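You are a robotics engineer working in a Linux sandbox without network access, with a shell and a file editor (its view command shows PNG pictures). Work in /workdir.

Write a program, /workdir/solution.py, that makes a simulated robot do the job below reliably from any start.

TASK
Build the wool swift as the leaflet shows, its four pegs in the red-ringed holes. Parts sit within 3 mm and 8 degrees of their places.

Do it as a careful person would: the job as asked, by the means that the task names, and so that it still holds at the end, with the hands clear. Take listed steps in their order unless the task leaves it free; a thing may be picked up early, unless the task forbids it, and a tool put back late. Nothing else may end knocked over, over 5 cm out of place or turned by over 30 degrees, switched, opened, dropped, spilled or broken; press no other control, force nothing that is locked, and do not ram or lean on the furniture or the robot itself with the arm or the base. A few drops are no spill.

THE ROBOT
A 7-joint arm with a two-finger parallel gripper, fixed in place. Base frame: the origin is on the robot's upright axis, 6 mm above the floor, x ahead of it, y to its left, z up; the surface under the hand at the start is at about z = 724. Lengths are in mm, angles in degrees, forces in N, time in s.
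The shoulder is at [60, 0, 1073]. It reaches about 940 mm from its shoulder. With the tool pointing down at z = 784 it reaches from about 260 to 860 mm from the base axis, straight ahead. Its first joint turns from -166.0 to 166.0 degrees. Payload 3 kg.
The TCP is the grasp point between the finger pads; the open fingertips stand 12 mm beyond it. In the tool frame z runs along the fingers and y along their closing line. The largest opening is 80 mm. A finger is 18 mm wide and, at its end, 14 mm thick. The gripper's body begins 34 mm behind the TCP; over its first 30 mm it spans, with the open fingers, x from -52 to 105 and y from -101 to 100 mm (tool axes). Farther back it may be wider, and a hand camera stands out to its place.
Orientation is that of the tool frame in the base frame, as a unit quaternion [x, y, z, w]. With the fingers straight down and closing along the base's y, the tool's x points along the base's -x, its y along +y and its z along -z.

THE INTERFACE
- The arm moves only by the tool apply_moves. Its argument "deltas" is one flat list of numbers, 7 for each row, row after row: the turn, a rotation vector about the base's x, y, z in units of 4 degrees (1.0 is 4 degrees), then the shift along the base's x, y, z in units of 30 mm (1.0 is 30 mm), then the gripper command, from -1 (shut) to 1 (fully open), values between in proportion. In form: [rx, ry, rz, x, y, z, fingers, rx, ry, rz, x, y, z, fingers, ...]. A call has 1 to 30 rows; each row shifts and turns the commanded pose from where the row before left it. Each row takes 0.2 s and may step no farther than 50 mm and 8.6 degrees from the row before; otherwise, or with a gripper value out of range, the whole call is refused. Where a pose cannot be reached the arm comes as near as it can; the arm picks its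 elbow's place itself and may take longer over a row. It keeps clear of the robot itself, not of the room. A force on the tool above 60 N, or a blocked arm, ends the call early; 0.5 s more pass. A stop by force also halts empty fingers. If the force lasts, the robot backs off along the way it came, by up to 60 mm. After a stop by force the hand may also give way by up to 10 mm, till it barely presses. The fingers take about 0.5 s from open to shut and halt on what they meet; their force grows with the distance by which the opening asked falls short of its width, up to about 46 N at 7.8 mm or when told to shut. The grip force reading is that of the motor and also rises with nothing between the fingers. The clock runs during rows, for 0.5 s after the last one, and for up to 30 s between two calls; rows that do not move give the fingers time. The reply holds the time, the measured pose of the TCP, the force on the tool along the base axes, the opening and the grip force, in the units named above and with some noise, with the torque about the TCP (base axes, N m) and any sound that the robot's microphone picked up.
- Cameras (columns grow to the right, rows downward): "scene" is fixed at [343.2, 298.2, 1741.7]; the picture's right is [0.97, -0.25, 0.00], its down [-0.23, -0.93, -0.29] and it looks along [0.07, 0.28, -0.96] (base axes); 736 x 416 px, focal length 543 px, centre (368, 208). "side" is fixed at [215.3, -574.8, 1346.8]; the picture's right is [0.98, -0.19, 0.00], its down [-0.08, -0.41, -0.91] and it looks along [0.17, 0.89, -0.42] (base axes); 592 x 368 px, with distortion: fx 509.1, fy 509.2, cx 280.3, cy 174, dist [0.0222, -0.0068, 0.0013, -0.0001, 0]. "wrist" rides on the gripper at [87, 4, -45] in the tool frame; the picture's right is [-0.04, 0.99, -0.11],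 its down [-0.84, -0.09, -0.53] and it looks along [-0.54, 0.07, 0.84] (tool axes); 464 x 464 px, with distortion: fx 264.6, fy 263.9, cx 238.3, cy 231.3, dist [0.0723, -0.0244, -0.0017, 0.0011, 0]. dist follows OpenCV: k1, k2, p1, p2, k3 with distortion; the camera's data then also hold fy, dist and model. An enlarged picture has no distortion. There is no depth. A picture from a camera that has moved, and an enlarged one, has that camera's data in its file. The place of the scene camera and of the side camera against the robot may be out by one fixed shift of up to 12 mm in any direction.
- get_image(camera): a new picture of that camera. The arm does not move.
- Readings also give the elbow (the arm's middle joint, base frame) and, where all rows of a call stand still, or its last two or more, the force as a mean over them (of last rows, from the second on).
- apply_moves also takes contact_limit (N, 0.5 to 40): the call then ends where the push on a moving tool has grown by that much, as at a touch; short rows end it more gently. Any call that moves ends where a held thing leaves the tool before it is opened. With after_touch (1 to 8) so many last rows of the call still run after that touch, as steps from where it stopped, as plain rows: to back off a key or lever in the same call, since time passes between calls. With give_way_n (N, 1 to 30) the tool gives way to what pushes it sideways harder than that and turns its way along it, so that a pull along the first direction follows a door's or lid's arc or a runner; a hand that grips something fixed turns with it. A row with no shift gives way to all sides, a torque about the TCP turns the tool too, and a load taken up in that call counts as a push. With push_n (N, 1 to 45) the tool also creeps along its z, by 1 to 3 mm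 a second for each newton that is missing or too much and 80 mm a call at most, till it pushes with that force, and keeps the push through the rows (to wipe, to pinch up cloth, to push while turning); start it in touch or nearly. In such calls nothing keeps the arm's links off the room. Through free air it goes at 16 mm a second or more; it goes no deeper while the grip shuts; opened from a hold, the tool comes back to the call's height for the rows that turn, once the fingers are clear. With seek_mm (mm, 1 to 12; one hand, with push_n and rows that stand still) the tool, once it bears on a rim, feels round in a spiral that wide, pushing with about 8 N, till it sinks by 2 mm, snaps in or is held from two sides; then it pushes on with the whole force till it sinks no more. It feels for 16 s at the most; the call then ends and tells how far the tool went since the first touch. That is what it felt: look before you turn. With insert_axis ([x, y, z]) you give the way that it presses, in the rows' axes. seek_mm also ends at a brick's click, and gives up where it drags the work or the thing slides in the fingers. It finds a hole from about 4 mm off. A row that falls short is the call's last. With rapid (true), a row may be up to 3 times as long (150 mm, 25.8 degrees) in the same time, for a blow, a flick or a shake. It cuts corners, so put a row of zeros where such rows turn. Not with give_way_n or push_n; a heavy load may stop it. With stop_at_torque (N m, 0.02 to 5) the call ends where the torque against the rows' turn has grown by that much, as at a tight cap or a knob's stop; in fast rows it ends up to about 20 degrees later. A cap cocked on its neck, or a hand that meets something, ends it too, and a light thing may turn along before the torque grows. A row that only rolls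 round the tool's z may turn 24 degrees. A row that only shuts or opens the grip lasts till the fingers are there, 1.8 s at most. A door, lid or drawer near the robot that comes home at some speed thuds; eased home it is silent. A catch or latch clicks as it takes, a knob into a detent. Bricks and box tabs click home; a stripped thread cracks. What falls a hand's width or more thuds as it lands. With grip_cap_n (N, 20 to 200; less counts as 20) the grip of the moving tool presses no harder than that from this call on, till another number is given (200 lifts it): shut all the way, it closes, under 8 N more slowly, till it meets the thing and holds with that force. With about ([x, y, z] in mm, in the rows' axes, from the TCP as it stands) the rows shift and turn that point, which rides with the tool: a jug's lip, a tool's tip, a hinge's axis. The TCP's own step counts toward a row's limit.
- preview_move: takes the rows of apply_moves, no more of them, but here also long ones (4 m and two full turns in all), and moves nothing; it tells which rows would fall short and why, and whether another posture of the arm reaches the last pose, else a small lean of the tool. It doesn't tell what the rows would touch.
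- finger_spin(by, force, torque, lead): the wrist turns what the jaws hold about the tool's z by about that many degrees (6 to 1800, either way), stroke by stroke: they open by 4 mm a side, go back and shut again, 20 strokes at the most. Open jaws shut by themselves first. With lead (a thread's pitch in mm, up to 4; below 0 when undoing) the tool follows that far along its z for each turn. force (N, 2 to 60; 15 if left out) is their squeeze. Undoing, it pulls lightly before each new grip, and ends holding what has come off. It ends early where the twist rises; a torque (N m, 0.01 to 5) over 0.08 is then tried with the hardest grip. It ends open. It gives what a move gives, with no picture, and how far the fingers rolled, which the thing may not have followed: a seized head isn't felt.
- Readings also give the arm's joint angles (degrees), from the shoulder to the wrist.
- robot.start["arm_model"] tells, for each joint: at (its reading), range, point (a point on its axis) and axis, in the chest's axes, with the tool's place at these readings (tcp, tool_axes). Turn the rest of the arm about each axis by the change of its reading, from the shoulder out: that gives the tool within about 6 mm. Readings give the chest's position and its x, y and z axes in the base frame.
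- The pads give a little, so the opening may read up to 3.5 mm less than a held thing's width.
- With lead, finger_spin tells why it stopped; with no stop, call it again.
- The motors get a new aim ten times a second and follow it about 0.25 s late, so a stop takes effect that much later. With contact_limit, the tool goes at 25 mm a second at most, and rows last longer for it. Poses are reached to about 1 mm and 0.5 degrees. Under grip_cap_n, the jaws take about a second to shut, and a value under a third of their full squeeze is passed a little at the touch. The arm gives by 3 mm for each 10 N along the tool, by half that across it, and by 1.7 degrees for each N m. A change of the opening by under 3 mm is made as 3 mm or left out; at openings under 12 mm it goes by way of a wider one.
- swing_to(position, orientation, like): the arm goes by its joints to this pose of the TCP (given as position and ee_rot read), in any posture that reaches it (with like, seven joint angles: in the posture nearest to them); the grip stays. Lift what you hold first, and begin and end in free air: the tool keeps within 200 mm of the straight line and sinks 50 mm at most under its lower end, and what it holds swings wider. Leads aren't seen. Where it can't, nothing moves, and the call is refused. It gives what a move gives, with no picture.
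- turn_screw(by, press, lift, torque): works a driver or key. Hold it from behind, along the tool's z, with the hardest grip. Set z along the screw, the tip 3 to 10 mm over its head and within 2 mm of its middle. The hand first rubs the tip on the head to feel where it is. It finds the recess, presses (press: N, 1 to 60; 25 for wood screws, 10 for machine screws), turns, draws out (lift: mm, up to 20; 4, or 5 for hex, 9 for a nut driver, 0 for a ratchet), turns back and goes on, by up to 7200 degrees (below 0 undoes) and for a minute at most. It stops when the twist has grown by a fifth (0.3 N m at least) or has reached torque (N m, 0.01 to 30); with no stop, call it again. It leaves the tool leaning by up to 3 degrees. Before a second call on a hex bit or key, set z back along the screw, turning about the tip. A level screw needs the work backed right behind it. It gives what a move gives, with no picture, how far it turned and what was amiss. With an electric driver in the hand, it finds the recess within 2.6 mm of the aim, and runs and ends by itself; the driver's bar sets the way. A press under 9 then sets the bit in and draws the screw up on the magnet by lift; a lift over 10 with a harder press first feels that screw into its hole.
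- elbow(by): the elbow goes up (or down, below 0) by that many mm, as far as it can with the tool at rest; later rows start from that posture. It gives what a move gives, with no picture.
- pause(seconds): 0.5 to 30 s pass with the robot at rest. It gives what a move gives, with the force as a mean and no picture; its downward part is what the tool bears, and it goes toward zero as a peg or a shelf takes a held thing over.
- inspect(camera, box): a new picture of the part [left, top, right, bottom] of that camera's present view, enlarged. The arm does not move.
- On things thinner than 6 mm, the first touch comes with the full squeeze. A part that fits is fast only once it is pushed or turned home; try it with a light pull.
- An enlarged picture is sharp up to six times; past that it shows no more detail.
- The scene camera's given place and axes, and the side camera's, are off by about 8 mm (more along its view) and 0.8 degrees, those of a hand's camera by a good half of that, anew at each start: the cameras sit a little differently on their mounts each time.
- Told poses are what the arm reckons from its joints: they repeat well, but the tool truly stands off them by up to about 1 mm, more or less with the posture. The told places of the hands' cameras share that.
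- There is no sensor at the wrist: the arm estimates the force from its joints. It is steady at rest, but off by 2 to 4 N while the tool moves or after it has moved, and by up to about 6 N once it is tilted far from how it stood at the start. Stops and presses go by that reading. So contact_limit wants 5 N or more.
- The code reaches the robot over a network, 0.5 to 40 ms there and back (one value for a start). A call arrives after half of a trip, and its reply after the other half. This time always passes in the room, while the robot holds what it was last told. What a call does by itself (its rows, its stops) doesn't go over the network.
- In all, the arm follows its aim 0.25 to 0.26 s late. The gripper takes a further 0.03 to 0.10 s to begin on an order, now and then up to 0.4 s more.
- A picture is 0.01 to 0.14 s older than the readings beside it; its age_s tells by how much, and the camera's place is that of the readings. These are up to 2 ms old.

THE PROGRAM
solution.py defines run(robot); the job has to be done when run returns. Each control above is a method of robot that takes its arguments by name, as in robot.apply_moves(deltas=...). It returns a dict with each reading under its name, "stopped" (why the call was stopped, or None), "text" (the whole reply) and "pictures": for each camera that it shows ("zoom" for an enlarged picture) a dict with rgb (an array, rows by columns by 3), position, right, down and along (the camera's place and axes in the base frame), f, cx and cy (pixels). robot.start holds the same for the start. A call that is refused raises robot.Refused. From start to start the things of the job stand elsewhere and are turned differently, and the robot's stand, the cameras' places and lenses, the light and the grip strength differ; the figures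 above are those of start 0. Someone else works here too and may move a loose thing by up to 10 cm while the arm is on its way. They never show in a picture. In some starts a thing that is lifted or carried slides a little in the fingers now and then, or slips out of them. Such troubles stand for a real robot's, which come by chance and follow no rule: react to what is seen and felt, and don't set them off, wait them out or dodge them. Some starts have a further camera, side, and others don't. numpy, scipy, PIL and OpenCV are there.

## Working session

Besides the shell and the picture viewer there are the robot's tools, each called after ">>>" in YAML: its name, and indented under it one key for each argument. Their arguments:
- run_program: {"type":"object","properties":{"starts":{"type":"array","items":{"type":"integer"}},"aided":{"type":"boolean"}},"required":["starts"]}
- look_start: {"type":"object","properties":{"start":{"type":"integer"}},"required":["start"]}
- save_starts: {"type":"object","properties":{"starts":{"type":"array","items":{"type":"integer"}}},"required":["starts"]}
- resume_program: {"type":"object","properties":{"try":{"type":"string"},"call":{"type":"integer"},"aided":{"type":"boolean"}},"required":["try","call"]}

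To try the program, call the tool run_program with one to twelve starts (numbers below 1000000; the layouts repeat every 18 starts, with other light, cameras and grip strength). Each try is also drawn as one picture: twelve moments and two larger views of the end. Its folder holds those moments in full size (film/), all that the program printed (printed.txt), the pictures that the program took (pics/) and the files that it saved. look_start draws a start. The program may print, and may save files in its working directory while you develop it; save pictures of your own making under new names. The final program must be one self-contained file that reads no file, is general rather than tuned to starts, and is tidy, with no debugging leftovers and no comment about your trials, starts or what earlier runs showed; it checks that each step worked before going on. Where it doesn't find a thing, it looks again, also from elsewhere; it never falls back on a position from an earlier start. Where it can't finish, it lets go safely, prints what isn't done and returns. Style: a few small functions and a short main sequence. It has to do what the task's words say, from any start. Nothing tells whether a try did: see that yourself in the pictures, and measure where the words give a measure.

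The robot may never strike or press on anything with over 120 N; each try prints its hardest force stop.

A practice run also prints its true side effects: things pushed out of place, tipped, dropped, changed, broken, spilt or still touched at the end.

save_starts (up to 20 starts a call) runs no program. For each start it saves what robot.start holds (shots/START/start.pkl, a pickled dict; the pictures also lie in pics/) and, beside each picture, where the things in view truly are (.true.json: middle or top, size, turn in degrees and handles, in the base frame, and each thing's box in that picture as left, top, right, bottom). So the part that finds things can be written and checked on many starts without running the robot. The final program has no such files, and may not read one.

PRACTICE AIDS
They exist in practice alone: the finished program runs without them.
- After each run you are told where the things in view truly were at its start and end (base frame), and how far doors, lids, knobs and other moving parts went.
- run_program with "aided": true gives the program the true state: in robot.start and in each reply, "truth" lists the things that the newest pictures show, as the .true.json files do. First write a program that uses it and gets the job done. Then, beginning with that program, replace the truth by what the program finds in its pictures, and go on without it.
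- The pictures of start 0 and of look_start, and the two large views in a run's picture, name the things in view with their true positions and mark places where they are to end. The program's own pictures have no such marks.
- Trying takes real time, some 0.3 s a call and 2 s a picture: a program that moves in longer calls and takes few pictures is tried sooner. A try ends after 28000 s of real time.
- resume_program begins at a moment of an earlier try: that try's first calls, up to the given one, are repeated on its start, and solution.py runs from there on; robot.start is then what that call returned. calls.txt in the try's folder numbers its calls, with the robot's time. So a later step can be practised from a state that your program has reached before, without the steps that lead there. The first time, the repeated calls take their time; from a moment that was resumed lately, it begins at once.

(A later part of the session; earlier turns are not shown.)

```bash
cd /workdir && cat src/a_vision.py src/b_hand.py
```

```text
"""Builds the wool swift: base bar, cross bar, spindle, spacer disc, two arms and four pegs.

The parts are found with the wrist camera by fitting their shapes to the edges in its pictures.
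Lengths are in mm and angles in degrees; shapes are nominal and share one measured size factor.
"""
from collections import Counter
from contextlib import contextmanager, suppress
from dataclasses import dataclass, field, replace
from functools import cached_property, lru_cache, reduce
from itertools import product

import cv2
import numpy as np
from scipy import ndimage
from scipy.spatial import cKDTree
from scipy.spatial.transform import Rotation

X, Y, Z = np.eye(3)
DOWN = np.diag([-1.0, 1.0, -1.0])
CORNERS = np.array(list(product((False, True), repeat=3)))
COLOUR_AXES = np.array([[1 / 3, 1 / 3, 1 / 3], [-2.5, 2.5, 0], [0, 1, -1]])
CLEAR_EDGE = 0.05


class Setback(Exception):
    """A step did not work out; it may be tried again."""


# ---------------------------------------------------------------- geometry

def turn(vector):
    """Rotation matrix of a rotation vector in degrees."""
    return Rotation.from_rotvec(np.array(vector, float), degrees=True).as_matrix()


def rotvec(matrix):
    return Rotation.from_matrix(matrix).as_rotvec(degrees=True)


def heading(vector):
    return np.degrees(np.arctan2(vector[..., 1], vector[..., 0]))


def bearing(angle):
    return np.stack([np.cos(np.radians(angle)), np.sin(np.radians(angle)), 0 * angle], -1)


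def wrap(angle, period=360):
    return (angle + period / 2) % period - period / 2


def unit(vectors):
    return vectors / (np.linalg.norm(vectors, axis=-1, keepdims=True) + 1e-9)


def apart(a, b):
    """Level distance between points."""
    return np.linalg.norm((np.asarray(a) - b)[..., :2], axis=-1)


@dataclass(frozen=True)
class Pose:
    p: np.ndarray
    R: np.ndarray

    def __call__(self, points):
        return np.asarray(points, float) @ self.R.T + self.p

    def __matmul__(self, other):
        return Pose(self(other.p), self.R @ other.R)

    def inv(self):
        return Pose(-self.p @ self.R, self.R.T)

    def moved(self, shift):
        return Pose(self.p + shift, self.R)

    def lifted_to(self, z):
        return self.moved((z - self.p[2]) * Z)

    def stepped(self, step):
        """Shifted by step[:3] and turned by step[3:6], both in its own axes."""
        return self @ Pose(np.asarray(step[:3], float), turn(step[3:6]))

    @property
    def yaw(self):
        return heading(self.R[:, 0])

    @property
    def tilt(self):
        return np.degrees(np.arccos(np.clip(abs(self.R[2, 2]), 0, 1)))


def level(point, yaw=0.0):
    return Pose(np.array(point, float), turn(yaw * Z))


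def downward(point, yaw):
    """A tool pose with the fingers down and the camera looking towards `yaw`."""
    return Pose(np.array(point, float), turn(yaw * Z) @ DOWN)


# ---------------------------------------------------------------- the parts

def circle(radius, z=0.0, x=0.0):
    return radius * bearing(np.arange(0.0, 360, 10)) + [x, 0, z]


def cuboid(low, high):
    """Points along the edges of a box that run along x."""
    xs = np.linspace(low[0], high[0], 2 + int((high[0] - low[0]) / 10))
    return np.array([[x, y, z] for x in xs for y in (low[1], high[1]) for z in (low[2], high[2])])


def turned(*profile):
    """A convex solid of revolution from (radius, height) pairs."""
    return np.vstack([circle(radius, z) for radius, z in profile])


@dataclass(frozen=True, eq=False)
class Shape:
    """Convex solids and upward hole rims (x, z, radius); the origin is the middle of the underside."""
    name: str
    solids: tuple
    rims: tuple = ()

    points = cached_property(lambda self: np.vstack(self.solids))
    boxes = cached_property(lambda self: np.array([[solid.min(0), solid.max(0)] for solid in self.solids]))
    length = property(lambda self: np.ptp(self.points[:, 0]))
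    width = property(lambda self: np.ptp(self.points[:, 1]))
    height = property(lambda self: np.ptp(self.points[:, 2]))


def lath(name, length, width, height, notch_up, peg_holes=()):
    x, y, gap = length / 2, width / 2, width / 2 + 0.7
    low, high = (0, height / 2) if notch_up else (height / 2, height)
    solids = (cuboid((-x, -y, 0), (-gap, y, height)), cuboid((-gap, -y, low), (gap, y, high)),
              cuboid((gap, -y, 0), (x, y, height)))
    return Shape(name, solids, ((0, high, 4.5), *((side * at, height, 6.05) for at in peg_holes for side in (-1, 1))))


PEG_HOLES = (100, 140, 180)
BASE_BAR = lath("base bar", 290, 44, 20, True)
CROSS_BAR = lath("cross bar", 290, 44, 20, False)
LOWER_ARM = lath("lower arm", 400, 34, 18, True, PEG_HOLES)
UPPER_ARM = lath("upper arm", 400, 34, 18, False, PEG_HOLES)
FOOT = Shape("foot", tuple(cuboid((-145, -22, 0), (145, 22, 20)) @ turn(yaw * Z) for yaw in (0, 90)))
SPINDLE = Shape("spindle", (turned((2.7, 0), (4, 1.3), (4, 66.7), (2.7, 68)),))
DISC = Shape("spacer disc", (turned((20.5, 0), (22, 1.5), (22, 18.5), (20.5, 20)),), ((0, 18.5, 4.5),))
PEG = Shape("peg", (turned((4.3, 0), (5.6, 1.5), (5.6, 16)), turned((8, 16), (8, 94)),
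                    turned((8, 94), (11, 98), (11, 104), (7, 109))))
TENON = 16
RESTING = {SPINDLE: (4, 0), PEG: (9.4, 2.1)}
ARMS, BARS = (LOWER_ARM, UPPER_ARM), (BASE_BAR, CROSS_BAR)
LATHS = ARMS + BARS
PARTS = (BASE_BAR, CROSS_BAR, SPINDLE, DISC, LOWER_ARM, UPPER_ARM, PEG, PEG, PEG, PEG)


@dataclass(frozen=True, eq=False)
class Thing:
    """A shape at a pose, hidden below the height `sunk`. Fits turn it about `pivot` and rate it by `support`."""
    shape: Shape
    pose: Pose
    size: float
    sunk: float = -1.0
    support: float = 0.0
    tag: object = field(default_factory=object)
    pivot: Pose = level([0, 0, 0])

    def points(self, local=None):
        return self.pose((self.shape.points if local is None else np.asarray(local, float)) * self.size)

    def corners(self):
        """The eight corners of each solid's box."""
        return self.points(np.where(CORNERS, self.shape.boxes[:, 1:], self.shape.boxes[:, :1]))

    def hides(self, eye, points):
        """Which points lie inside or behind this thing, seen from the eye."""
        eye, points = self.pose.inv()(eye), self.pose.inv()(points)
        hidden = np.zeros(points.shape[:-1], bool)
        for box in self.shape.boxes * self.size + [[-1], [1]]:
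            reach = (box - eye) / (points - eye + 1e-9)[..., None, :]
            enter, leave = reach.min(-2).max(-1), reach.max(-2).min(-1)
            hidden |= (enter < np.minimum(leave, 1)) & (enter > 0)
        return hidden

    @property
    def top(self):
        return self.points(self.shape.height * Z)

    @property
    def middle(self):
        return (self.pose.p + self.top) / 2

    @property
    def lying(self):
        return self.pose.tilt > 45

    def play(self, shift, rise, spin):
        """Spreads for a fit, in the thing's own axes, that let it move about on what it rests on."""
        return [rise, shift, shift, 3 * spin, 0, 0] if self.lying else [shift, shift, rise, 0, 0, spin * (self.shape in LATHS)]

    def at(self, pose):
        return replace(self, pose=pose)

    def stepped(self, step):
        return replace(self, pose=(self.pose @ self.pivot).stepped(step) @ self.pivot.inv(), size=self.size + step[6])


def laid_down(shape, spot, size):
    """A spindle or peg on its side: its middle is over the spot, its foot points along the spot's x, its own x down."""
    radius, slope = RESTING[shape]
    pose = spot.stepped([0, 0, radius * size, 0, slope - 90, 0]) @ level([0, 0, -shape.height * size / 2], 180)
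    return Thing(shape, pose, size)


def misfit(seen, goal):
    """How far a part is from a place: in mm, or in steps of two degrees."""
    turned_by = abs(wrap(seen.pose.yaw - goal.pose.yaw, 180)) if seen.shape in LATHS else 0
    return max(np.linalg.norm(seen.middle - goal.middle), (goal.pose.inv() @ seen.pose).tilt / 2, turned_by / 2)


# ---------------------------------------------------------------- pictures

def sample(image, pixels, border=cv2.BORDER_REPLICATE):
    pixels = np.clip(pixels, -9999, 9999).astype(np.float32)
    return cv2.remap(image, pixels[..., 0], pixels[..., 1], cv2.INTER_LINEAR, borderMode=border)


class View:
    """A picture without distortion; `fix` corrects the camera's told pose, `screens` are things in the way."""

    def __init__(self, picture, fix, screens=()):
        axes = np.column_stack([picture[key] for key in ("right", "down", "along")])
        self.told = Pose(np.array(picture["position"], float), Rotation.from_matrix(axes).as_matrix())
        self.f, self.centre = picture["f"], np.array([picture["cx"], picture["cy"]]) - 0.5
        self.fix, self.screens, self.rgb = fix, screens, picture["rgb"]
        self.extent = np.array(self.rgb.shape[1::-1])
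        self.light = cv2.GaussianBlur((self.rgb.astype(np.float32) + 12) ** 2, (0, 0), 0.8)
        smooth = cv2.GaussianBlur(self.rgb.astype(np.float32), (0, 0), 1.0) + 6
        self.green = np.log(smooth[..., 1] / smooth[..., 0])

    @property
    def pose(self):
        return self.told.stepped(self.fix)

    def project(self, points, pose=None):
        local = (pose or self.pose).inv()(points)
        depth = np.maximum(local[..., 2], 1e-3)
        return local[..., :2] / depth[..., None] * self.f + self.centre, depth

    def shows(self, pixels, border=3):
        return ((pixels > border) & (pixels < self.extent - 1 - border)).all(-1)

    def outline(self, points):
        """Indices, pixels and depths of the corners of a convex solid's outline."""
        pixels, depth = self.project(points)
        ahead = np.flatnonzero((depth > 6) & self.shows(pixels, -4000))
        if len(ahead) < 3:
            return None
        corners = ahead[cv2.convexHull(pixels[ahead].astype(np.float32), returnPoints=False)[:, 0]]
        return corners, pixels[corners], depth[corners]

    def sees(self, points, border=3, own=None):
        """Which points lie in the picture and behind no screen but the one with their own tag."""
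        seen, eye = self.shows(self.project(points)[0], border), self.pose.p
        for screen in self.screens:
            if screen.tag is not own:
                seen[seen] = ~screen.hides(eye, points[seen])
        return seen


# ---------------------------------------------------------------- fitting shapes to edges

def covered(hull, pixels):
    sides = np.roll(hull, -1, 0) - hull
    offset = pixels[:, None] - hull
    return (sides[:, 0] * offset[..., 1] - sides[:, 1] * offset[..., 0] >= 0).all(1)


def along_outline(local, pixels, depth, spacing):
    """Evenly spaced model points along a closed outline, with their outward normals in the picture."""
    sides = np.roll(pixels, -1, 0) - pixels
    length = np.linalg.norm(sides, axis=1) + 1e-6
    ends = np.cumsum(length)
    marks = np.arange(spacing / 2, ends[-1], spacing)
    i = np.searchsorted(ends, marks)
    j = (i + 1) % len(pixels)
    part = 1 - (ends[i] - marks) / length[i]
    part = part * depth[i] / (part * depth[i] + (1 - part) * depth[j])
    return local[i] + part[:, None] * (local[j] - local[i]), unit(sides[i, ::-1] * [1, -1])


def model_edges(view, thing):
    """Model points on the visible outline and hole rims, their normals, and which lie on rims."""
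    solids = thing.shape.solids
    pieces = [*solids, *(circle(radius, z, x) for x, z, radius in thing.shape.rims
                         if view.sees(thing.points([[x, 0, z]]), 3, thing.tag)[0])]
    hulls = [view.outline(thing.points(piece)) for piece in pieces]
    found = [np.zeros((0, 6))]
    for k, (piece, hull) in enumerate(zip(pieces, hulls)):
        if hull is not None:
            is_rim = k >= len(solids)
            local, normal = along_outline(piece[hull[0]], hull[1], hull[2], 2.5 if is_rim else 5)
            outside = view.project(thing.points(local))[0] + 2.5 * normal
            keep = local[:, 2] > thing.sunk
            for other in [] if is_rim else filter(None, hulls[:k] + hulls[k + 1:len(solids)]):
                keep &= ~covered(other[1], outside)
            found.append(np.c_[local, normal, np.full(len(local), is_rim)][keep])
    found = np.vstack(found)
    found = found[view.sees(thing.points(found[:, :3]), 7, thing.tag)]
    return found[:, :3], found[:, 3:5], found[:, 5] > 0


def edge_strength(view, pixels, normal, is_rim, offsets):
    """Colour gradient across each model point at the given pixel offsets; a rim has to be dark inside."""
    line = pixels[:, None] + offsets[None, :, None] * normal[:, None]
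    sideways = (normal[:, ::-1] * [1, -1] * np.where(is_rim, 0.8, 2.0)[:, None])[:, None]
    light = sum(sample(view.light, line + k * sideways) for k in (-1, 0, 1))
    around = ndimage.uniform_filter1d(light.mean(2), 21, axis=1, mode="nearest")
    slope = np.gradient(light @ COLOUR_AXES.T, offsets, axis=1) / around[..., None]
    return np.where(is_rim[:, None], np.maximum(slope[..., 0], 0), np.linalg.norm(slope, axis=2)) * view.shows(line)


def measure_one(view, thing, reach):
    local, normal, is_rim = model_edges(view, thing)
    offsets = np.arange(-reach, reach + 0.1, 0.5)
    if not len(local):
        return np.zeros((0, len(offsets))), np.zeros((0, 13)), is_rim
    points, camera, steps = thing.points(local), view.pose, 1e-3 * np.eye(7)
    pixels = view.project(points, camera)[0]
    shifted = [view.project(thing.stepped(step).points(local), camera)[0] for step in steps]
    shifted += [view.project(points, camera.stepped(step))[0] for step in steps[:6]]
    jacobian = np.column_stack([((other - pixels) * normal).sum(1) * 1e3 for other in shifted])
    return edge_strength(view, pixels, normal, is_rim, offsets), jacobian, is_rim


def measure(views, thing, reach):
    """Per model point: edge strengths within `reach` pixels, and how pose, size and camera move the point."""
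    return [np.concatenate(column) for column in zip(*(measure_one(view, thing, reach) for view in views))]


def nearest_edges(strength):
    """Offset in pixels of the strongest edge in each row, and how far it can be trusted."""
    rows, peak = np.arange(len(strength)), strength.argmax(1)
    i = np.clip(peak, 1, strength.shape[1] - 2)
    before, top, after = (strength[rows, i + k] for k in (-1, 0, 1))
    finer = np.clip(0.5 * (before - after) / np.minimum(before - 2 * top + after, -1e-9), -1, 1)
    return (i + finer - (strength.shape[1] - 1) / 2) / 2, (peak == i) * top ** 2 / (top ** 2 + CLEAR_EDGE ** 2)


def solve(jacobian, offset, trust, spread, taken):
    """Robust least-squares step; `taken` is the way already gone from a guess with the given spread."""
    scaled, step = jacobian * spread, np.zeros(len(spread))
    pull = taken / np.where(spread > 0, spread, 1)
    for tolerance in (3.0, 2.0, 1.2, 1.0):
        weighted = 0.15 * scaled.T * trust / (1 + ((offset - scaled @ step) / tolerance) ** 2) ** 2
        step = np.linalg.solve(weighted @ scaled + np.eye(len(spread)), weighted @ offset - pull)
    return step * spread


def search(views, thing, spread):
    """The step, within about twice the spread, that lays the most model points on edges."""
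    jacobian = measure(views, thing, 1)[1][:, :7]
    if not len(jacobian):
        return np.zeros(7)
    reach = int(np.clip(2.2 * np.percentile(np.linalg.norm(jacobian * spread, axis=1), 90), 4, 150))
    strength, jacobian, _ = measure(views, thing, reach)
    some = slice(None, None, 1 + len(strength) // 500)
    strength, scaled = strength[some] / (strength[some] + 2 * CLEAR_EDGE), (jacobian[some, :7] * spread).T
    random, best = np.random.default_rng(0), np.zeros(7)
    for width in (1.0, 0.5, 0.25, 0.12, 0.06, 0.06):
        blurred = ndimage.gaussian_filter1d(ndimage.maximum_filter1d(strength, 1 + int(reach * width / 4)), 2)
        steps = random.normal(size=(1500, 7)) * width
        steps[1000:] = np.eye(7)[random.choice(np.flatnonzero(spread), 500)] * random.normal(size=(500, 1))
        tries = np.vstack([best, np.clip(best + steps, -2.2, 2.2)]) * (spread > 0)
        index = np.clip(np.rint(2 * (tries @ scaled + reach)).astype(int), 0, 4 * reach)
        score = blurred[np.arange(len(blurred)), index].mean(1) - 0.002 * (tries ** 2).sum(1)
        best = tries[score.argmax()]
    return best * spread


def refine(views, thing, spread, taken):
    """Pulls a thing onto the nearest edges; with 13 spreads the camera's correction is adjusted too.

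    The support is the share of edges found; the holes count as much as the outline.
    """
    count = len(spread)
    for reach in (5, 3, 2.5):
        strength, jacobian, is_rim = measure(views, thing, reach)
        if len(strength) < 12:
            return replace(thing, support=0.0)
        offset, trust = nearest_edges(strength)
        step = solve(jacobian[:, :count], offset, trust, spread, taken)
        thing, taken = thing.stepped(step), taken + step
        views[0].fix[:count - 7] += step[7:]
    hit = trust * (np.abs(offset - jacobian[:, :count] @ step) < 1.5)
    shares = [hit[kind].mean() for kind in (is_rim, ~is_rim) if kind.sum() > 9] or [0]
    return replace(thing, support=float(np.mean([*shares, min(shares), min(shares)])))


def fit(views, thing, spread):
    """Fits three shifts and three turns in the thing's own axes, each within about twice its spread."""
    spread = np.array([*spread, 0.0])
    step = search(views, thing, spread)
    return refine(views, thing.stepped(step), spread, step)


def best_fit(views, things, spread):
    return max((fit(views, thing, spread) for thing in things), key=lambda thing: thing.support)


def narrow_down(views, guesses, spread):
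    """Fits many rough guesses, then the better ones ever more narrowly, and gives the best."""
    for share in (1, 0.6, 0.4, 0.2):
        fits = [fit(views, guess, np.multiply(share, spread)) for guess in guesses]
        guesses = sorted(fits, key=lambda thing: -thing.support)[:1 + len(fits) // 3]
    return guesses[0]


def calibrate(views, thing):
    """Finds the camera's correction, and the size of a thing at a known height, from several views of it."""
    spread = np.array([20, 20, 0, 0, 0, 5, 0.05, 6, 6, 6, 1, 1, 1])
    for doubt in (1.0, 0.5, 0.25):
        rows, offsets = [], []
        for view in views:
            alone = fit([view], thing, doubt * np.array([8, 8, 8, 0, 0, 2]))
            change = thing.pose.inv() @ alone.pose
            rows.append(measure([view], thing, 1)[1] * alone.support ** 3)
            offsets.append(rows[-1][:, :6] @ np.r_[change.p, rotvec(change.R)])
        scaled = np.vstack(rows) * spread
        step = spread * np.linalg.solve(scaled.T @ scaled + 30 * np.eye(13), scaled.T @ np.concatenate(offsets))
        thing = thing.stepped(step)
        views[0].fix += step[7:]
    for _ in range(2):
        thing = refine(views, thing, spread, np.zeros(13))
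    return thing


# ---------------------------------------------------------------- the hand

PALM = (cuboid((-34, -102, -107), (34, 102, -33)),)
FITTINGS = (cuboid((-54, -24, -107), (-34, 24, -50)), cuboid((34, -14, -107), (70, 16, -55)),
            cuboid((70, -20, -75), (108, 26, -31)), cuboid((-55, -105, -260), (55, 105, -107)))
UPPER_LINK, FOREARM = 327, 393
WRIST = Shape("wrist", (cuboid((-50, -50, -50), (50, 50, 50)),))


@lru_cache(maxsize=None)
def gripper(opening, whole=True):
    """The fingers, which thicken away from their tips, and the palm; if whole, with the camera and the flange."""
    finger = [cuboid((-half, opening / 2, z0), (half, opening / 2 + thick, z1))
              for half, thick, z0, z1 in ((9.5, 15, -8, 12), (11, 27, -34, -8))]
    return Shape("gripper", (*finger, *(solid * [1, -1, 1] for solid in finger), *PALM, *FITTINGS * whole))


class Hand:
    """The arm, its gripper and its camera.

    `aim` is the commanded pose, `held` the held thing in the tool frame, `last_held` where a thing was last held.
    """

    def __init__(self, robot):
        self.robot, self.fix, self.opening = robot, np.zeros(6), 80.0
        self.held = self.last_held = None
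        self.note(robot.start)
        self.aim = self.pose
        self.lens = View(robot.start["pictures"]["wrist"], np.zeros(6))
        self.mount = self.pose.inv() @ self.lens.told
        self.shoulder = np.add(robot.start["chest position"], robot.start["arm_model"]["point"][0])

    def note(self, reply):
        self.pose = Pose(np.array(reply["position"], float), Rotation.from_quat(reply["ee_rot"]).as_matrix())
        self.width, self.force, self.stopped = reply["width"], np.array(reply["force"]), reply["stopped"]
        self.joints = reply["joint angles"]

    def bulk(self, pose, whole=True):
        """The gripper, what it holds and, if whole, the wrist, with the tool at this pose."""
        held = [self.held.at(pose @ self.held.pose)] if self.held else []
        return [Thing(gripper(round(self.width), whole), pose, 1.0), *held, *[self.wrist(pose)] * whole]

    def wrist(self, pose):
        """The end of the forearm, which lies beside the flange on the shoulder's side."""
        flange, along = pose(-207 * Z), pose.R[:, 2]
        back = -bearing(self.azimuth(flange))
        return Thing(WRIST, Pose(flange + 88 * unit(back - (back @ along) * along), pose.R), 1.0)

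    def azimuth(self, point):
        return heading(point - self.shoulder)

    def twist(self, pose):
        """The tool's turn against the arm's plane, counted through the wrist's range, and its lean."""
        x, y, z, w = Rotation.from_matrix(pose.R @ DOWN).as_quat()
        yaw = 2 * np.degrees(np.arctan2(z, w))
        return wrap(yaw - self.azimuth(pose.p) - 45) + 45, rotvec(pose.R @ DOWN @ turn(-yaw * Z))

    def bend(self, pose):
        """The wrist's bend: the angle from the forearm down to the fingers."""
        reach, along = self.wrist(pose).pose.p - self.shoulder, pose.R[:, 2]
        span = np.linalg.norm(reach)
        droop = np.arccos(min((FOREARM ** 2 + span ** 2 - UPPER_LINK ** 2) / (2 * FOREARM * span), 1))
        lean = np.arctan2(along @ bearing(heading(reach)), -along[2])
        return 78 + np.degrees(np.arcsin(reach[2] / span) - droop - lean)

    def slack(self, pose):
        """How far a pose lies inside what the arm reaches with ease: outwards, inwards and in the wrist's turn."""
        wrist = self.wrist(pose).pose.p
        return np.array([706 - np.linalg.norm(wrist - self.shoulder),
                         min(apart(wrist, self.shoulder) - 162, 2 * (self.bend(pose) + 20)),
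                         95 - abs(self.twist(pose)[0] - 45) / 2 - max(pose.tilt - 25, 0)])

    def path(self, start, goal, step):
        """Poses along a straight line to the goal, turning the way that the wrist can go."""
        (twist0, lean0), (twist1, lean1) = self.twist(start), self.twist(goal)
        yaw0, wound = twist0 + self.azimuth(start.p), wrap(twist0 + self.joints[6]) - self.joints[6]
        spin = twist1 - wound + wrap(self.azimuth(goal.p) - self.azimuth(start.p))
        spin = wrap(spin) if abs(wrap(twist1 - twist0)) < 18 else spin
        count = 1 + int(max(np.linalg.norm(goal.p - start.p) / step, (abs(spin) + np.linalg.norm(lean1 - lean0)) / 7.5))
        return [Pose(start.p + t * (goal.p - start.p), turn(lean0 + t * (lean1 - lean0)) @ turn((yaw0 + t * spin) * Z) @ DOWN)
                for t in np.linspace(0, 1, count + 1)]

    def send(self, rows, **options):
        deltas = [float(value) for row in rows for value in (*row, self.opening / 40 - 1)]
        width = self.width
        self.note(self.robot.apply_moves(deltas=deltas, **options))
        if np.any(rows) or self.stopped:
            self.aim = self.pose
        if self.held:
            self.last_held = self.pose(self.held.middle)
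        if self.held and self.width < 3:
            name, self.held = self.held.shape.name, None
            raise Setback(f"the {name} slipped out of the fingers")
        if self.held and abs(self.width - width) > 0.8:
            raise Setback(f"the {self.held.shape.name} has shifted in the fingers")

    def push(self, goal, step, **options):
        """Goes straight to the goal, or as far as the call gets."""
        poses = self.path(self.aim, goal, step)
        rows = [np.r_[rotvec(b.R @ a.R.T) / 4, (b.p - a.p) / 30] for a, b in zip(poses, poses[1:])] + [np.zeros(6)]
        for first in range(0, len(rows), 30):
            self.send(rows[first:first + 30], **options)
            if self.stopped or not self.is_at(poses[:first + 31][-1], 8):
                return
        if self.is_at(goal, 3):
            miss = goal.inv() @ self.pose
            self.aim = goal.stepped(0.35 * np.r_[miss.p, rotvec(miss.R)])

    def is_at(self, goal, within):
        return np.linalg.norm(goal.p - self.pose.p) < within and np.linalg.norm(rotvec(goal.R @ self.pose.R.T)) < within

    def move(self, goal, step=40, **options):
        if not self.is_at(goal, 0.3):
            self.push(goal, step, **options)
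        if not self.is_at(goal, 4):
            raise Setback(f"the arm did not get to {goal.p.round()} ({self.stopped})")

    def settle(self, goal):
        """Takes out the last level millimetre that a move has left."""
        for _ in range(3):
            if apart(goal.p, self.pose.p) > 0.5:
                self.send([np.r_[0, 0, 0, (goal.p - self.pose.p)[:2] / 30, 0], np.zeros(6)])

    @property
    def wound(self):
        """How far the upper arm or the forearm has turned out of the arm's plane."""
        return max(abs(self.joints[2]), abs(self.joints[4]))

    def unwind(self, goal):
        """Swings to a pose high above the table, with the arm back in its plane."""
        like = [float(self.azimuth(goal.p)), 0, 0, 110, 0, 70, -float(self.twist(goal)[0])]
        orientation = Rotation.from_matrix(goal.R).as_quat().tolist()
        with suppress(self.robot.Refused):
            self.note(self.robot.swing_to(position=goal.p.tolist(), orientation=orientation, like=like))
        self.aim = self.pose

    def grip(self, opening):
        if opening != self.opening:
            self.opening = float(opening)
            self.send([np.zeros(6)] * 2)

    def box_round(self, points, margin):
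        """The square of the camera's picture that shows these points."""
        pixels, depth = self.lens.project(points, (self.pose @ self.mount).stepped(self.fix))
        pixels = np.clip(pixels, 0, self.lens.extent)
        pad = margin * self.lens.f / max(depth.mean(), 30)
        half = np.clip(np.ptp(pixels, axis=0).max() / 2 + pad, min(self.lens.extent) / 10, min(self.lens.extent) / 2)
        middle = np.clip((pixels.min(0) + pixels.max(0)) / 2, half, self.lens.extent - half)
        return [*(middle - half), *(middle + half)]

    def look(self, points=None, margin=15, screens=()):
        """A picture, enlarged on the points. The fingers, the held thing and the screens count as in the way."""
        box = [0, 0, *self.lens.extent] if points is None else self.box_round(np.atleast_2d(points), margin)
        view = View(self.robot.inspect(camera="wrist", box=[float(side) for side in box])["pictures"]["zoom"], self.fix)
        view.screens = [*self.bulk(view.told @ self.mount.inv(), whole=False), *screens]
        return view
```

```bash
cd /workdir && cat src/c_find.py src/d_bench.py
```

```text
# ---------------------------------------------------------------- finding things from above

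TABLE_TONE, WOOD_TONE = -0.10, -0.23


def grid(centre, half, cell, z):
    """Level points round a centre, rows along y and columns along x."""
    marks = np.arange(-half, half + cell / 2, cell)
    x, y = np.meshgrid(centre[0] + marks, centre[1] + marks)
    return np.dstack([x, y, np.full_like(x, z)])


def greenness(views, points):
    """The greenest that each point looks in any view, against the table's own tone; NaN where it is unseen."""
    tone = np.percentile([view.green[::8, ::8] for view in views], 85)
    best = np.full(points.shape[:2], np.nan)
    for view in views:
        best = np.fmax(best, np.where(view.sees(points), sample(view.green, view.project(points)[0]) - tone, np.nan))
    return best


def patches(mask, least):
    """The connected patches of a mask that have at least so many cells, the largest first."""
    labels = ndimage.label(mask)[0]
    areas = np.bincount(labels.ravel())
    return [labels == label for label in np.argsort(-areas) if label and areas[label] >= least]


def filled_hull(mask):
    hull = np.zeros(mask.shape, np.uint8)
    if mask.any():
        cv2.fillConvexPoly(hull, cv2.convexHull(np.argwhere(mask)[:, ::-1].astype(np.int32)), 1)
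    return hull > 0


def beside(things, points, margin):
    """Which points lie more than a margin outside the footprints of all these things."""
    clear = np.ones(points.shape[:-1], bool)
    for thing in things:
        axes = bearing(np.arange(0.0, 360, 45) + heading(thing.pose.R[:, 1])).T
        clear &= (points @ axes > (thing.points() @ axes).max(0) + margin).any(-1)
    return clear


def strip_template(length, width, yaw, cell, penalty):
    """Rewards a filled strip and penalises anything close beside it or beyond its ends."""
    local = np.abs(level([0, 0, 0], yaw).inv()(grid([0, 0], cell * int(length / 2 / cell + 10), cell, 0)))
    along, across = (local[..., 0] - length / 2) / cell, (local[..., 1] - width / 2) / cell
    inside = (along < 0) & (across < 0)
    flanks = (along < 0) & (across > 2) & (across < 4.5)
    beyond = (along > 3.5) & (along < 7.5) & (across < 0)
    return (inside / inside.sum() - penalty * (flanks / flanks.sum() + 0.5 * beyond / beyond.sum())).astype(np.float32)


def find_strips(mask, points, length, width, count, penalty=0.6):
    """Scores and level poses of the strips of this size that match a mask best, the best first."""
    cell, best, yaws = points[0, 1, 0] - points[0, 0, 0], np.zeros(mask.shape), np.zeros(mask.shape)
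    for yaw in np.arange(0.0, 180, 2.5):
        score = cv2.filter2D(mask.astype(np.float32), -1, strip_template(length, width, yaw, cell, penalty))
        best, yaws = np.maximum(best, score), np.where(score > best, yaw, yaws)
    found = []
    while len(found) < count and best.max() > 0.45:
        index = np.unravel_index(best.argmax(), best.shape)
        found.append((best[index], level(points[index], yaws[index])))
        local = np.abs(found[-1][1].inv()(points))
        best[(local[..., 0] < length / 2) & (local[..., 1] < width / 2 + 10)] = 0
    return found


def roundness(view, points, radius):
    """How well a level circle round each point lies on edges of the view."""
    pixels, cell = view.project(points)[0], points[0, 1, 0] - points[0, 0, 0]
    light = cv2.GaussianBlur(sample(view.light, pixels), (0, 0), 0.5 / cell)
    around = cv2.blur(light.mean(2), (9, 9))[..., None]
    down, across = (np.gradient(light @ COLOUR_AXES.T, cell, axis=axis) / around for axis in (0, 1))
    seen, score = view.sees(points), 0
    for c, s, _ in bearing(np.arange(0.0, 180, 15)):
        edge = np.linalg.norm(c * across + s * down, axis=2) - np.linalg.norm(c * down - s * across, axis=2)
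        edge = cv2.dilate(seen * np.maximum(edge, 0) / (np.abs(edge) + 0.15), np.ones((3, 3)))
        for side in (-radius / cell, radius / cell):
            score = score + np.roll(edge, (round(side * s), round(side * c)), (0, 1)) / 24
    return score


def find_circles(views, centre, half, z, radius, count):
    """Scores and middles of the level circles at this height that all the views agree on best."""
    points = grid(centre, half, 0.7, z)
    score = cv2.GaussianBlur(np.mean([roundness(view, points, radius) for view in views], 0), (0, 0), 1)
    found = []
    for _ in range(count):
        found.append((score.max(), points[np.unravel_index(score.argmax(), score.shape)]))
        score[apart(points, found[-1][1]) < radius] = -1
    return found


# ---------------------------------------------------------------- the bench

def tops_of(things):
    """Points spread over things, to keep clear of."""
    return np.vstack([np.zeros((0, 3)), *(thing.points(thing.shape.points * scale)
                                          for thing in things for scale in (1, [1, 0.33, 1]))])


def gaps(tool, things, tops):
    """For each box of these things that ride on the tool: its gap to the tops when it is lowered into place."""
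    sides = bearing(heading(tool.R[:, 1]) + np.arange(0.0, 360, 90))
    normals = np.vstack([sides, -Z, tool.R.T[::2] * np.where(tool.R[2, ::2, None] > 0, -1, 1)])
    extents, beyond = (np.vstack([thing.corners() for thing in things]) @ normals.T).max(1), normals @ tops.T
    beyond = beyond[:, (beyond < extents.max(0)[:, None] + 40).all(0)]
    return reduce(np.maximum, (row - extent[:, None] for row, extent in zip(beyond, extents.T))).min(1, initial=40)


def carried(stack, lath, place):
    """Where stacked parts get to when one lath among them slides to a place; the arms turn without the foot."""
    old, new = (level(pose.p, pose.yaw).lifted_to(0) for pose in (lath.pose, place))
    turning = PARTS if lath.shape in BARS else (*ARMS, PEG)
    return [part.at(new @ old.inv() @ part.pose if part.shape in turning else part.pose.moved(new.p - old.p))
            for part in stack]


def top_lath(stack):
    return [part for part in stack if part.shape in LATHS][-1]


class Bench:
    """What is known of the table: its height and edge, fixed things, and the loose and the built parts."""

    def __init__(self, hand):
        self.hand, self.z, self.size = hand, 728.0, 0.97
        self.loose, self.built, self.site, self.home = [], [], None, None
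        self.calibrated = self.astray = self.shifting = False
        self.fixed = self.edge = self.area = np.zeros((0, 3))

    def parts(self):
        return self.loose + self.built

    def tops(self, things=None):
        return np.vstack([self.fixed, tops_of(self.parts() if things is None else things)])

    def missing(self):
        known = [thing.shape for thing in (*self.parts(), self.hand.held) if thing]
        return list((Counter(PARTS) - Counter(known)).elements())

    def follow(self, old, new):
        """A built lath was seen elsewhere; the rest has moved with it."""
        self.built = carried(self.built, old, new.pose)

    def forget(self, old):
        self.loose = [thing for thing in self.loose if thing.tag is not old.tag]

    def overhangs(self, thing):
        return cKDTree(self.edge[:, :2]).query(thing.points()[:, :2])[0].min() < 10

    def gap(self, poses, tops):
        return min(gaps(pose, self.hand.bulk(pose), tops).min() for pose in poses)

    def stand(self, pose):
        """The nearest pose to this one that is within reach and clear of everything."""
        tops = self.tops()
        for _ in range(80):
            outwards, inwards, _ = self.hand.slack(pose)
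            if min(outwards, inwards) < 0:
                pose = pose.moved(np.sign(outwards - inwards) * 8 * bearing(self.hand.azimuth(pose.p)))
            elif self.gap([pose], tops) < 15:
                pose = pose.moved(8 * Z)
            else:
                break
        return pose

    def travel(self, goal):
        """Goes to the goal by the lowest way that clears everything: up, across and down."""
        hand, tops = self.hand, np.vstack([self.tops(), self.area])
        start, end = hand.pose, goal
        if apart(start.p, end.p) > 12 or np.linalg.norm(rotvec(end.R @ start.R.T)) > 6:
            for z in min(start.p[2], end.p[2]) + np.arange(0.0, 500, 10):
                start, end = (pose.lifted_to(max(z, pose.p[2])) for pose in (hand.pose, goal))
                if self.gap(hand.path(start, end, 12), tops) > 14:
                    break
        for pose in (start, end):
            if not hand.is_at(pose, 3) and abs(pose.p[2] - goal.p[2]) + apart(pose.p, goal.p) > 3:
                hand.move(pose, 25 if hand.held else 40)
        hand.move(goal, 25 if hand.held else 40)

    def rise(self):
        """Takes the hand up, clear of everything, and unwinds the arm there."""
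        hand = self.hand
        hand.push(self.stand(hand.pose.lifted_to(max(hand.pose.p[2], self.z + 350))), 40)
        if hand.pose.p[2] < self.z + 250:
            raise Setback(f"the arm did not get up ({hand.stopped})")
        if hand.wound > 45 or hand.pose.tilt > 20:
            yaw = hand.azimuth(hand.pose.p) + np.clip(hand.twist(hand.pose)[0], -90, 180)
            hand.unwind(self.stand(downward(hand.pose.p, yaw)))

    def look(self, points, margin=15):
        return self.hand.look(points, margin, self.parts())

    def look_from(self, point, stands, screens=()):
        """Pictures of a point's surroundings, each by (turn, its place in the tool frame, half width)."""
        views = []
        for spin, place, half in stands:
            pose = downward(point, self.hand.azimuth(point) + spin)
            self.travel(self.stand(pose.stepped([*-np.array(place), 0, 0, 0])))
            views.append(self.hand.look(point, half, screens))
        return views


# ---------------------------------------------------------------- taking stock

CALIBRATION = ((0, (0, 0, 200), 130), (-80, (0, 0, 120), 90), (0, (0, 80, 120), 90), (0, (0, -80, 120), 90),
               (0, (80, 0, 120), 90), (90, (0, 0, 120), 90), (90, (40, 0, 60), 70), (170, (0, 0, 120), 90),
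               (170, (60, 0, 120), 90))
ROUND_ABOUT = tuple((spin, (20, 0, 160), 90) for spin in (-60, 0, 60))
SEARCH = np.vstack([np.zeros(3), 130 * bearing(np.arange(0.0, 360, 60))])
STANCES = ((PEG, 4, 19), (SPINDLE, 4, 22), (DISC, 0, -1), (DISC, 19, -1), (PEG, 42, TENON))
CROWNS = {PEG: (101, 11), SPINDLE: (67, 4), DISC: (19, 21.5)}
PROPPED = ((20, 0), (40, 0), (58, 0), *((rise, side * pitch) for side in (-1, 1)
                                        for rise, pitch in ((12, 4), (24, 8), (44, 12), (60, 16))))
FOUND = 0.55


def survey(bench):
    """Wide pictures from high up, to either side for as long as the table goes on."""
    hand, views = bench.hand, {}
    first = hand.azimuth(hand.pose.p)
    bench.rise()
    hand.grip(80)
    for side in (-28, 28):
        for angle in first + side * np.arange(6):
            if angle not in views:
                hand.move(downward(hand.shoulder + 520 * bearing(angle), angle).lifted_to(bench.z + 470))
                if hand.wound > 20:
                    hand.unwind(hand.pose)
                views[angle] = hand.look(screens=bench.built)
            ahead = np.arange(450, 860, 10)[:, None, None] * bearing(angle + side * np.linspace(0.8, 1.2, 5))
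            if np.sum(greenness(list(views.values()), level(hand.shoulder).lifted_to(bench.z)(ahead)) > TABLE_TONE) < 25:
                break
    return list(views.values())


class Chart:
    """The table from above, at some height: which cells belong to it, and which look bare, covered or like wood."""

    def __init__(self, bench, views, height=8):
        self.points = grid(bench.hand.shoulder, 1100, 4, bench.z + height)
        green = greenness(views, self.points)
        self.bare = green > TABLE_TONE
        self.table = filled_hull(np.any(patches(ndimage.binary_opening(self.bare, iterations=3), 2500), 0))
        if not self.table.any():
            raise Setback("the table is not in sight")
        inner = ndimage.binary_erosion(self.table, iterations=3)
        self.covered = inner & (green < TABLE_TONE)
        too_broad = ndimage.binary_opening(self.covered, np.ones((3, 3)), iterations=12)
        self.wood = inner & (green < WOOD_TONE) & ~too_broad

    def blobs(self, things):
        """The covered patches that these things do not account for, as points, the largest first."""
        return [self.points[patch] for patch in patches(self.covered & beside(things, self.points, 10), 14)]


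def leaflet_tops(blob, shoulder):
    """The leaflet stands like a tent: it slopes up and back from its straight front edge."""
    frames = [level(blob[0], heading(blob.mean(0) - shoulder) + angle) for angle in np.arange(-50.0, 50)]
    depths = [frame.inv()(blob)[:, 0] for frame in frames]
    best = np.argmax([np.sum(depth < np.percentile(depth, 0.5) + 10) for depth in depths])
    front = np.percentile(depths[best], 0.5) - 3
    sides = frames[best].inv()(blob[depths[best] < front + 30])[:, 1]
    return frames[best]([(front + back, side, min(1.2 * back, 290)) for back in np.arange(0, 330, 8)
                         for side in np.linspace(sides.min() - 3, sides.max() + 3, 36)])


def chart_fixed(bench, chart):
    """Notes the table's edge, walls that may stand round it, the leaflet, and whatever else is no known part."""
    if bench.site:
        return
    shoulder, blobs = bench.hand.shoulder, chart.blobs(bench.parts())
    rim = chart.table & ~ndimage.binary_erosion(chart.table)
    bench.area, bench.edge = chart.points[::5, ::5][chart.table[::5, ::5]], chart.points[rim]
    behind = bench.edge + 40 * unit((bench.edge - shoulder) * [1, 1, 0])
    walls = bench.edge[cKDTree(bench.area).query(behind)[0] > 18]
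    height = 115 if {PEG, SPINDLE} & set(bench.missing()) else 18
    bench.fixed = np.vstack([walls[apart(walls, shoulder) > 650][::3] + 600 * Z, *(
        leaflet_tops(blob, shoulder) if len(blob) > 2000 else blob[::3] + height * Z for blob in blobs)])


def feel_table(bench):
    """Finds the table's height by touching a bare spot with the fingertips."""
    hand = bench.hand
    spots = bench.area[np.abs(apart(bench.area, hand.shoulder) - 580) < 80]
    room = cKDTree(np.vstack([bench.tops(), bench.edge, bench.edge - 60 * Z])[:, :2]).query(spots[:, :2])[0]
    tools = [downward(spot, hand.azimuth(spot)).lifted_to(bench.z + 12) for spot in spots[room > min(45, room.max() - 5)]]
    tool = max(tools, key=lambda tool: min(bench.gap([tool], bench.tops()), 25) - apart(tool.p, hand.pose.p) / 100)
    bench.travel(tool.moved(120 * Z))
    hand.grip(20)
    hand.move(tool.moved(26 * Z))
    for reach, step in ((52, 2.5), (8, 0.6)):
        hand.push(hand.pose.moved(-reach * Z), step, contact_limit=6)
        if not hand.stopped:
            raise Setback("the table was not felt")
        bench.z = hand.pose.p[2] - 12
        hand.move(hand.pose.moved(4 * Z))
    hand.move(tool.moved(60 * Z))
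    hand.grip(80)


def calibrate_on(bench, arm):
    """Measures the camera's mounting and the parts' size on one end of an arm; tells whether that worked."""
    ends = arm.points([[side * 140, 0, arm.shape.height] for side in (-1, 1)])
    end = min(ends, key=lambda end: abs(apart(end, bench.hand.shoulder) - 540))
    views = bench.look_from(end, CALIBRATION[:1])
    arm = best_fit(views, [replace(arm, shape=shape) for shape in ARMS], [10, 10, 10, 0, 0, 2])
    if arm.support > 0.22:
        arm = calibrate(views + bench.look_from(end, CALIBRATION[1:]), arm.at(arm.pose.lifted_to(bench.z)))
        bench.calibrated = arm.support > 0.7
    if bench.calibrated:
        bench.size = arm.size
    else:
        bench.hand.fix[:] = 0
    return bench.calibrated


def sketch(bench, views):
    """Notes roughly where the laths and the other things are."""
    chart, bench.loose = Chart(bench, views), []
    bench.loose = rough_laths(bench, chart)
    chart_fixed(bench, chart)


def get_bearings(bench, views):
    """Measures the table's height, the camera's mounting and the size of the parts."""
    try:
        sketch(bench, views)
        feel_table(bench)
        sketch(bench, views)
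        strips = sorted(bench.loose, key=lambda strip: apart(strip.pose.p, bench.hand.shoulder))
        if not any(calibrate_on(bench, strip) for strip in strips if strip.shape in ARMS):
            raise Setback("the camera could not be measured on an arm")
    finally:
        bench.loose = []


def rough_laths(bench, chart):
    """Strips of wood in the chart that may be the missing arms and bars; they may lie across known parts."""
    wanted, found = [ARMS[0] if shape in ARMS else BARS[0] for shape in bench.missing() if shape in LATHS], []
    known = [part for part in bench.parts() if part.top[2] > chart.points[0, 0, 2] - 35]
    while wanted:
        wood = np.where(beside(known + found, chart.points, 7), chart.wood, 0.4)
        options = [Thing(shape, pose.lifted_to(bench.z), bench.size, support=score + 0.05 * (shape in ARMS)) for shape in set(wanted)
                   for score, pose in find_strips(wood, chart.points, shape.length * bench.size, shape.width * bench.size + 3, 1)]
        if not options:
            break
        found.append(max(options, key=lambda strip: strip.support))
        wanted.remove(found[-1].shape)
    return found


def note_found(bench, part, least=FOUND):
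    new = all(misfit(part, other) > 12 for other in bench.parts() if other.shape.length == part.shape.length)
    if part.support > least and new and part.shape in bench.missing():
        bench.loose.append(part)


def find_laths(bench, chart):
    """Looks closely at each strip of wood to see which lath it is and just how it lies: flat, or propped up."""
    for strip in sorted(rough_laths(bench, chart), key=lambda strip: -bench.hand.azimuth(strip.pose.p)):
        across = wrap(strip.pose.yaw + 90 - bench.hand.azimuth(strip.pose.p), 180)
        views = bench.look_from(strip.top, ((across, (0, 0, 260), 190), (across, (20, 0, 130), 60)))
        kinds = [replace(strip, shape=shape) for shape in LATHS if shape in bench.missing()]
        part = best_fit(views, kinds, [8, 5, 0.5, 0, 0, 2])
        if part.support < 0.8:
            views += bench.look_from(strip.top, [(across, (-60, side, 180), 130) for side in (-90, 90)])
            kinds = [kind.stepped([0, 0, rise, 0, pitch, 0, 0]) for kind in kinds for rise, pitch in PROPPED]
            part = narrow_down(views, [part, *kinds], [14, 8, 6, 7, 2, 2])
        note_found(bench, part)


def find_standing(bench, views, spot):
    """Looks for pegs, the spindle and the disc by their round tops."""
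    for shape, foot, sunk in STANCES:
        (height, radius), count = np.multiply(CROWNS[shape], bench.size), bench.missing().count(shape)
        if count and (foot < 10 or bench.built):
            for score, top in find_circles(views, spot, 80, bench.z + foot + height, radius, count + 3):
                part = fit(views, Thing(shape, level(top - height * Z), bench.size, sunk), [1.5, 1.5, foot / 30, 0, 0, 0])
                note_found(bench, replace(part, support=(part.support + score) / 2))


def unlike(green, tone):
    """How far, from 0 to 1, each cell differs from a surface of this tone."""
    return np.nan_to_num(np.clip(1.4 * np.abs(green - tone) / -min(TABLE_TONE, 0.4 * tone) - 0.4, 0, 1), nan=0.3)


def lying_rods(bench, views, spot):
    """What may be a missing peg or spindle on its side, on the table or on the swift.

    Its patch of colour counts more than its outline, as the spindle's edges mirror the table.
    """
    for shape, under in product(set(RESTING) & set(bench.missing()), [None, top_lath(bench.built)] if bench.built else [None]):
        radius, floor = RESTING[shape][0], under.top[2] + 0.6 if under else bench.z
        points = grid(spot, 130, 1.5, floor + radius)
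        green = greenness(views, points)
        wood = green[~beside([under] if under else [], points, -4) & ~np.isnan(green)]
        mask = np.minimum(unlike(green, 0), unlike(green, np.median(wood)) if len(wood) else not under)
        for score, strip in find_strips(mask, points, shape.height * bench.size, 1.6 * radius, 2, 1.0):
            ways = [laid_down(shape, strip.lifted_to(floor) @ level([0, 0, 0], spin), bench.size) for spin in (0, 180)]
            rod = best_fit(views, ways, ways[0].play(radius / 2, 0.2, 1.5))
            if not under or not beside(bench.built, rod.middle, 0.3 * shape.height):
                yield replace(rod, support=score + 0.1 * rod.support)


def find_round_parts(bench, spots, least):
    """Looks at each spot from three sides, till all round parts are found; fallen ones need the least support given."""
    looks = []
    for spot in spots:
        if set(bench.missing()) & set(CROWNS):
            looks.append((bench.look_from(level(spot).lifted_to(bench.z + 48).p, ROUND_ABOUT, bench.parts()), spot))
            find_standing(bench, *looks[-1])
    for rod in sorted((rod for look in looks for rod in lying_rods(bench, *look)), key=lambda rod: -rod.support):
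        note_found(bench, rod, least)


def take_stock(bench):
    """Surveys the table and finds the parts whose places are not known."""
    views = survey(bench)
    if not bench.calibrated:
        get_bearings(bench, views)
    chart = Chart(bench, views)
    bench.loose = [thing for thing in bench.loose if chart.bare[~beside([thing], chart.points, 0)].mean() < 0.3]
    chart_fixed(bench, chart)
    for height in (8, 45, 68):
        if set(bench.missing()) & set(LATHS):
            find_laths(bench, Chart(bench, views, height))
    chart_fixed(bench, chart)
    spots = [(blob.min(0) + blob.max(0)) / 2 for blob in chart.blobs(bench.parts()) if len(blob) < 2000][:8]
    nearby = [] if bench.hand.last_held is None else list(bench.hand.last_held + SEARCH)
    find_round_parts(bench, spots + nearby[:1], 0.85)
    find_round_parts(bench, nearby + spots, 0.62)
    chart_fixed(bench, chart)
```

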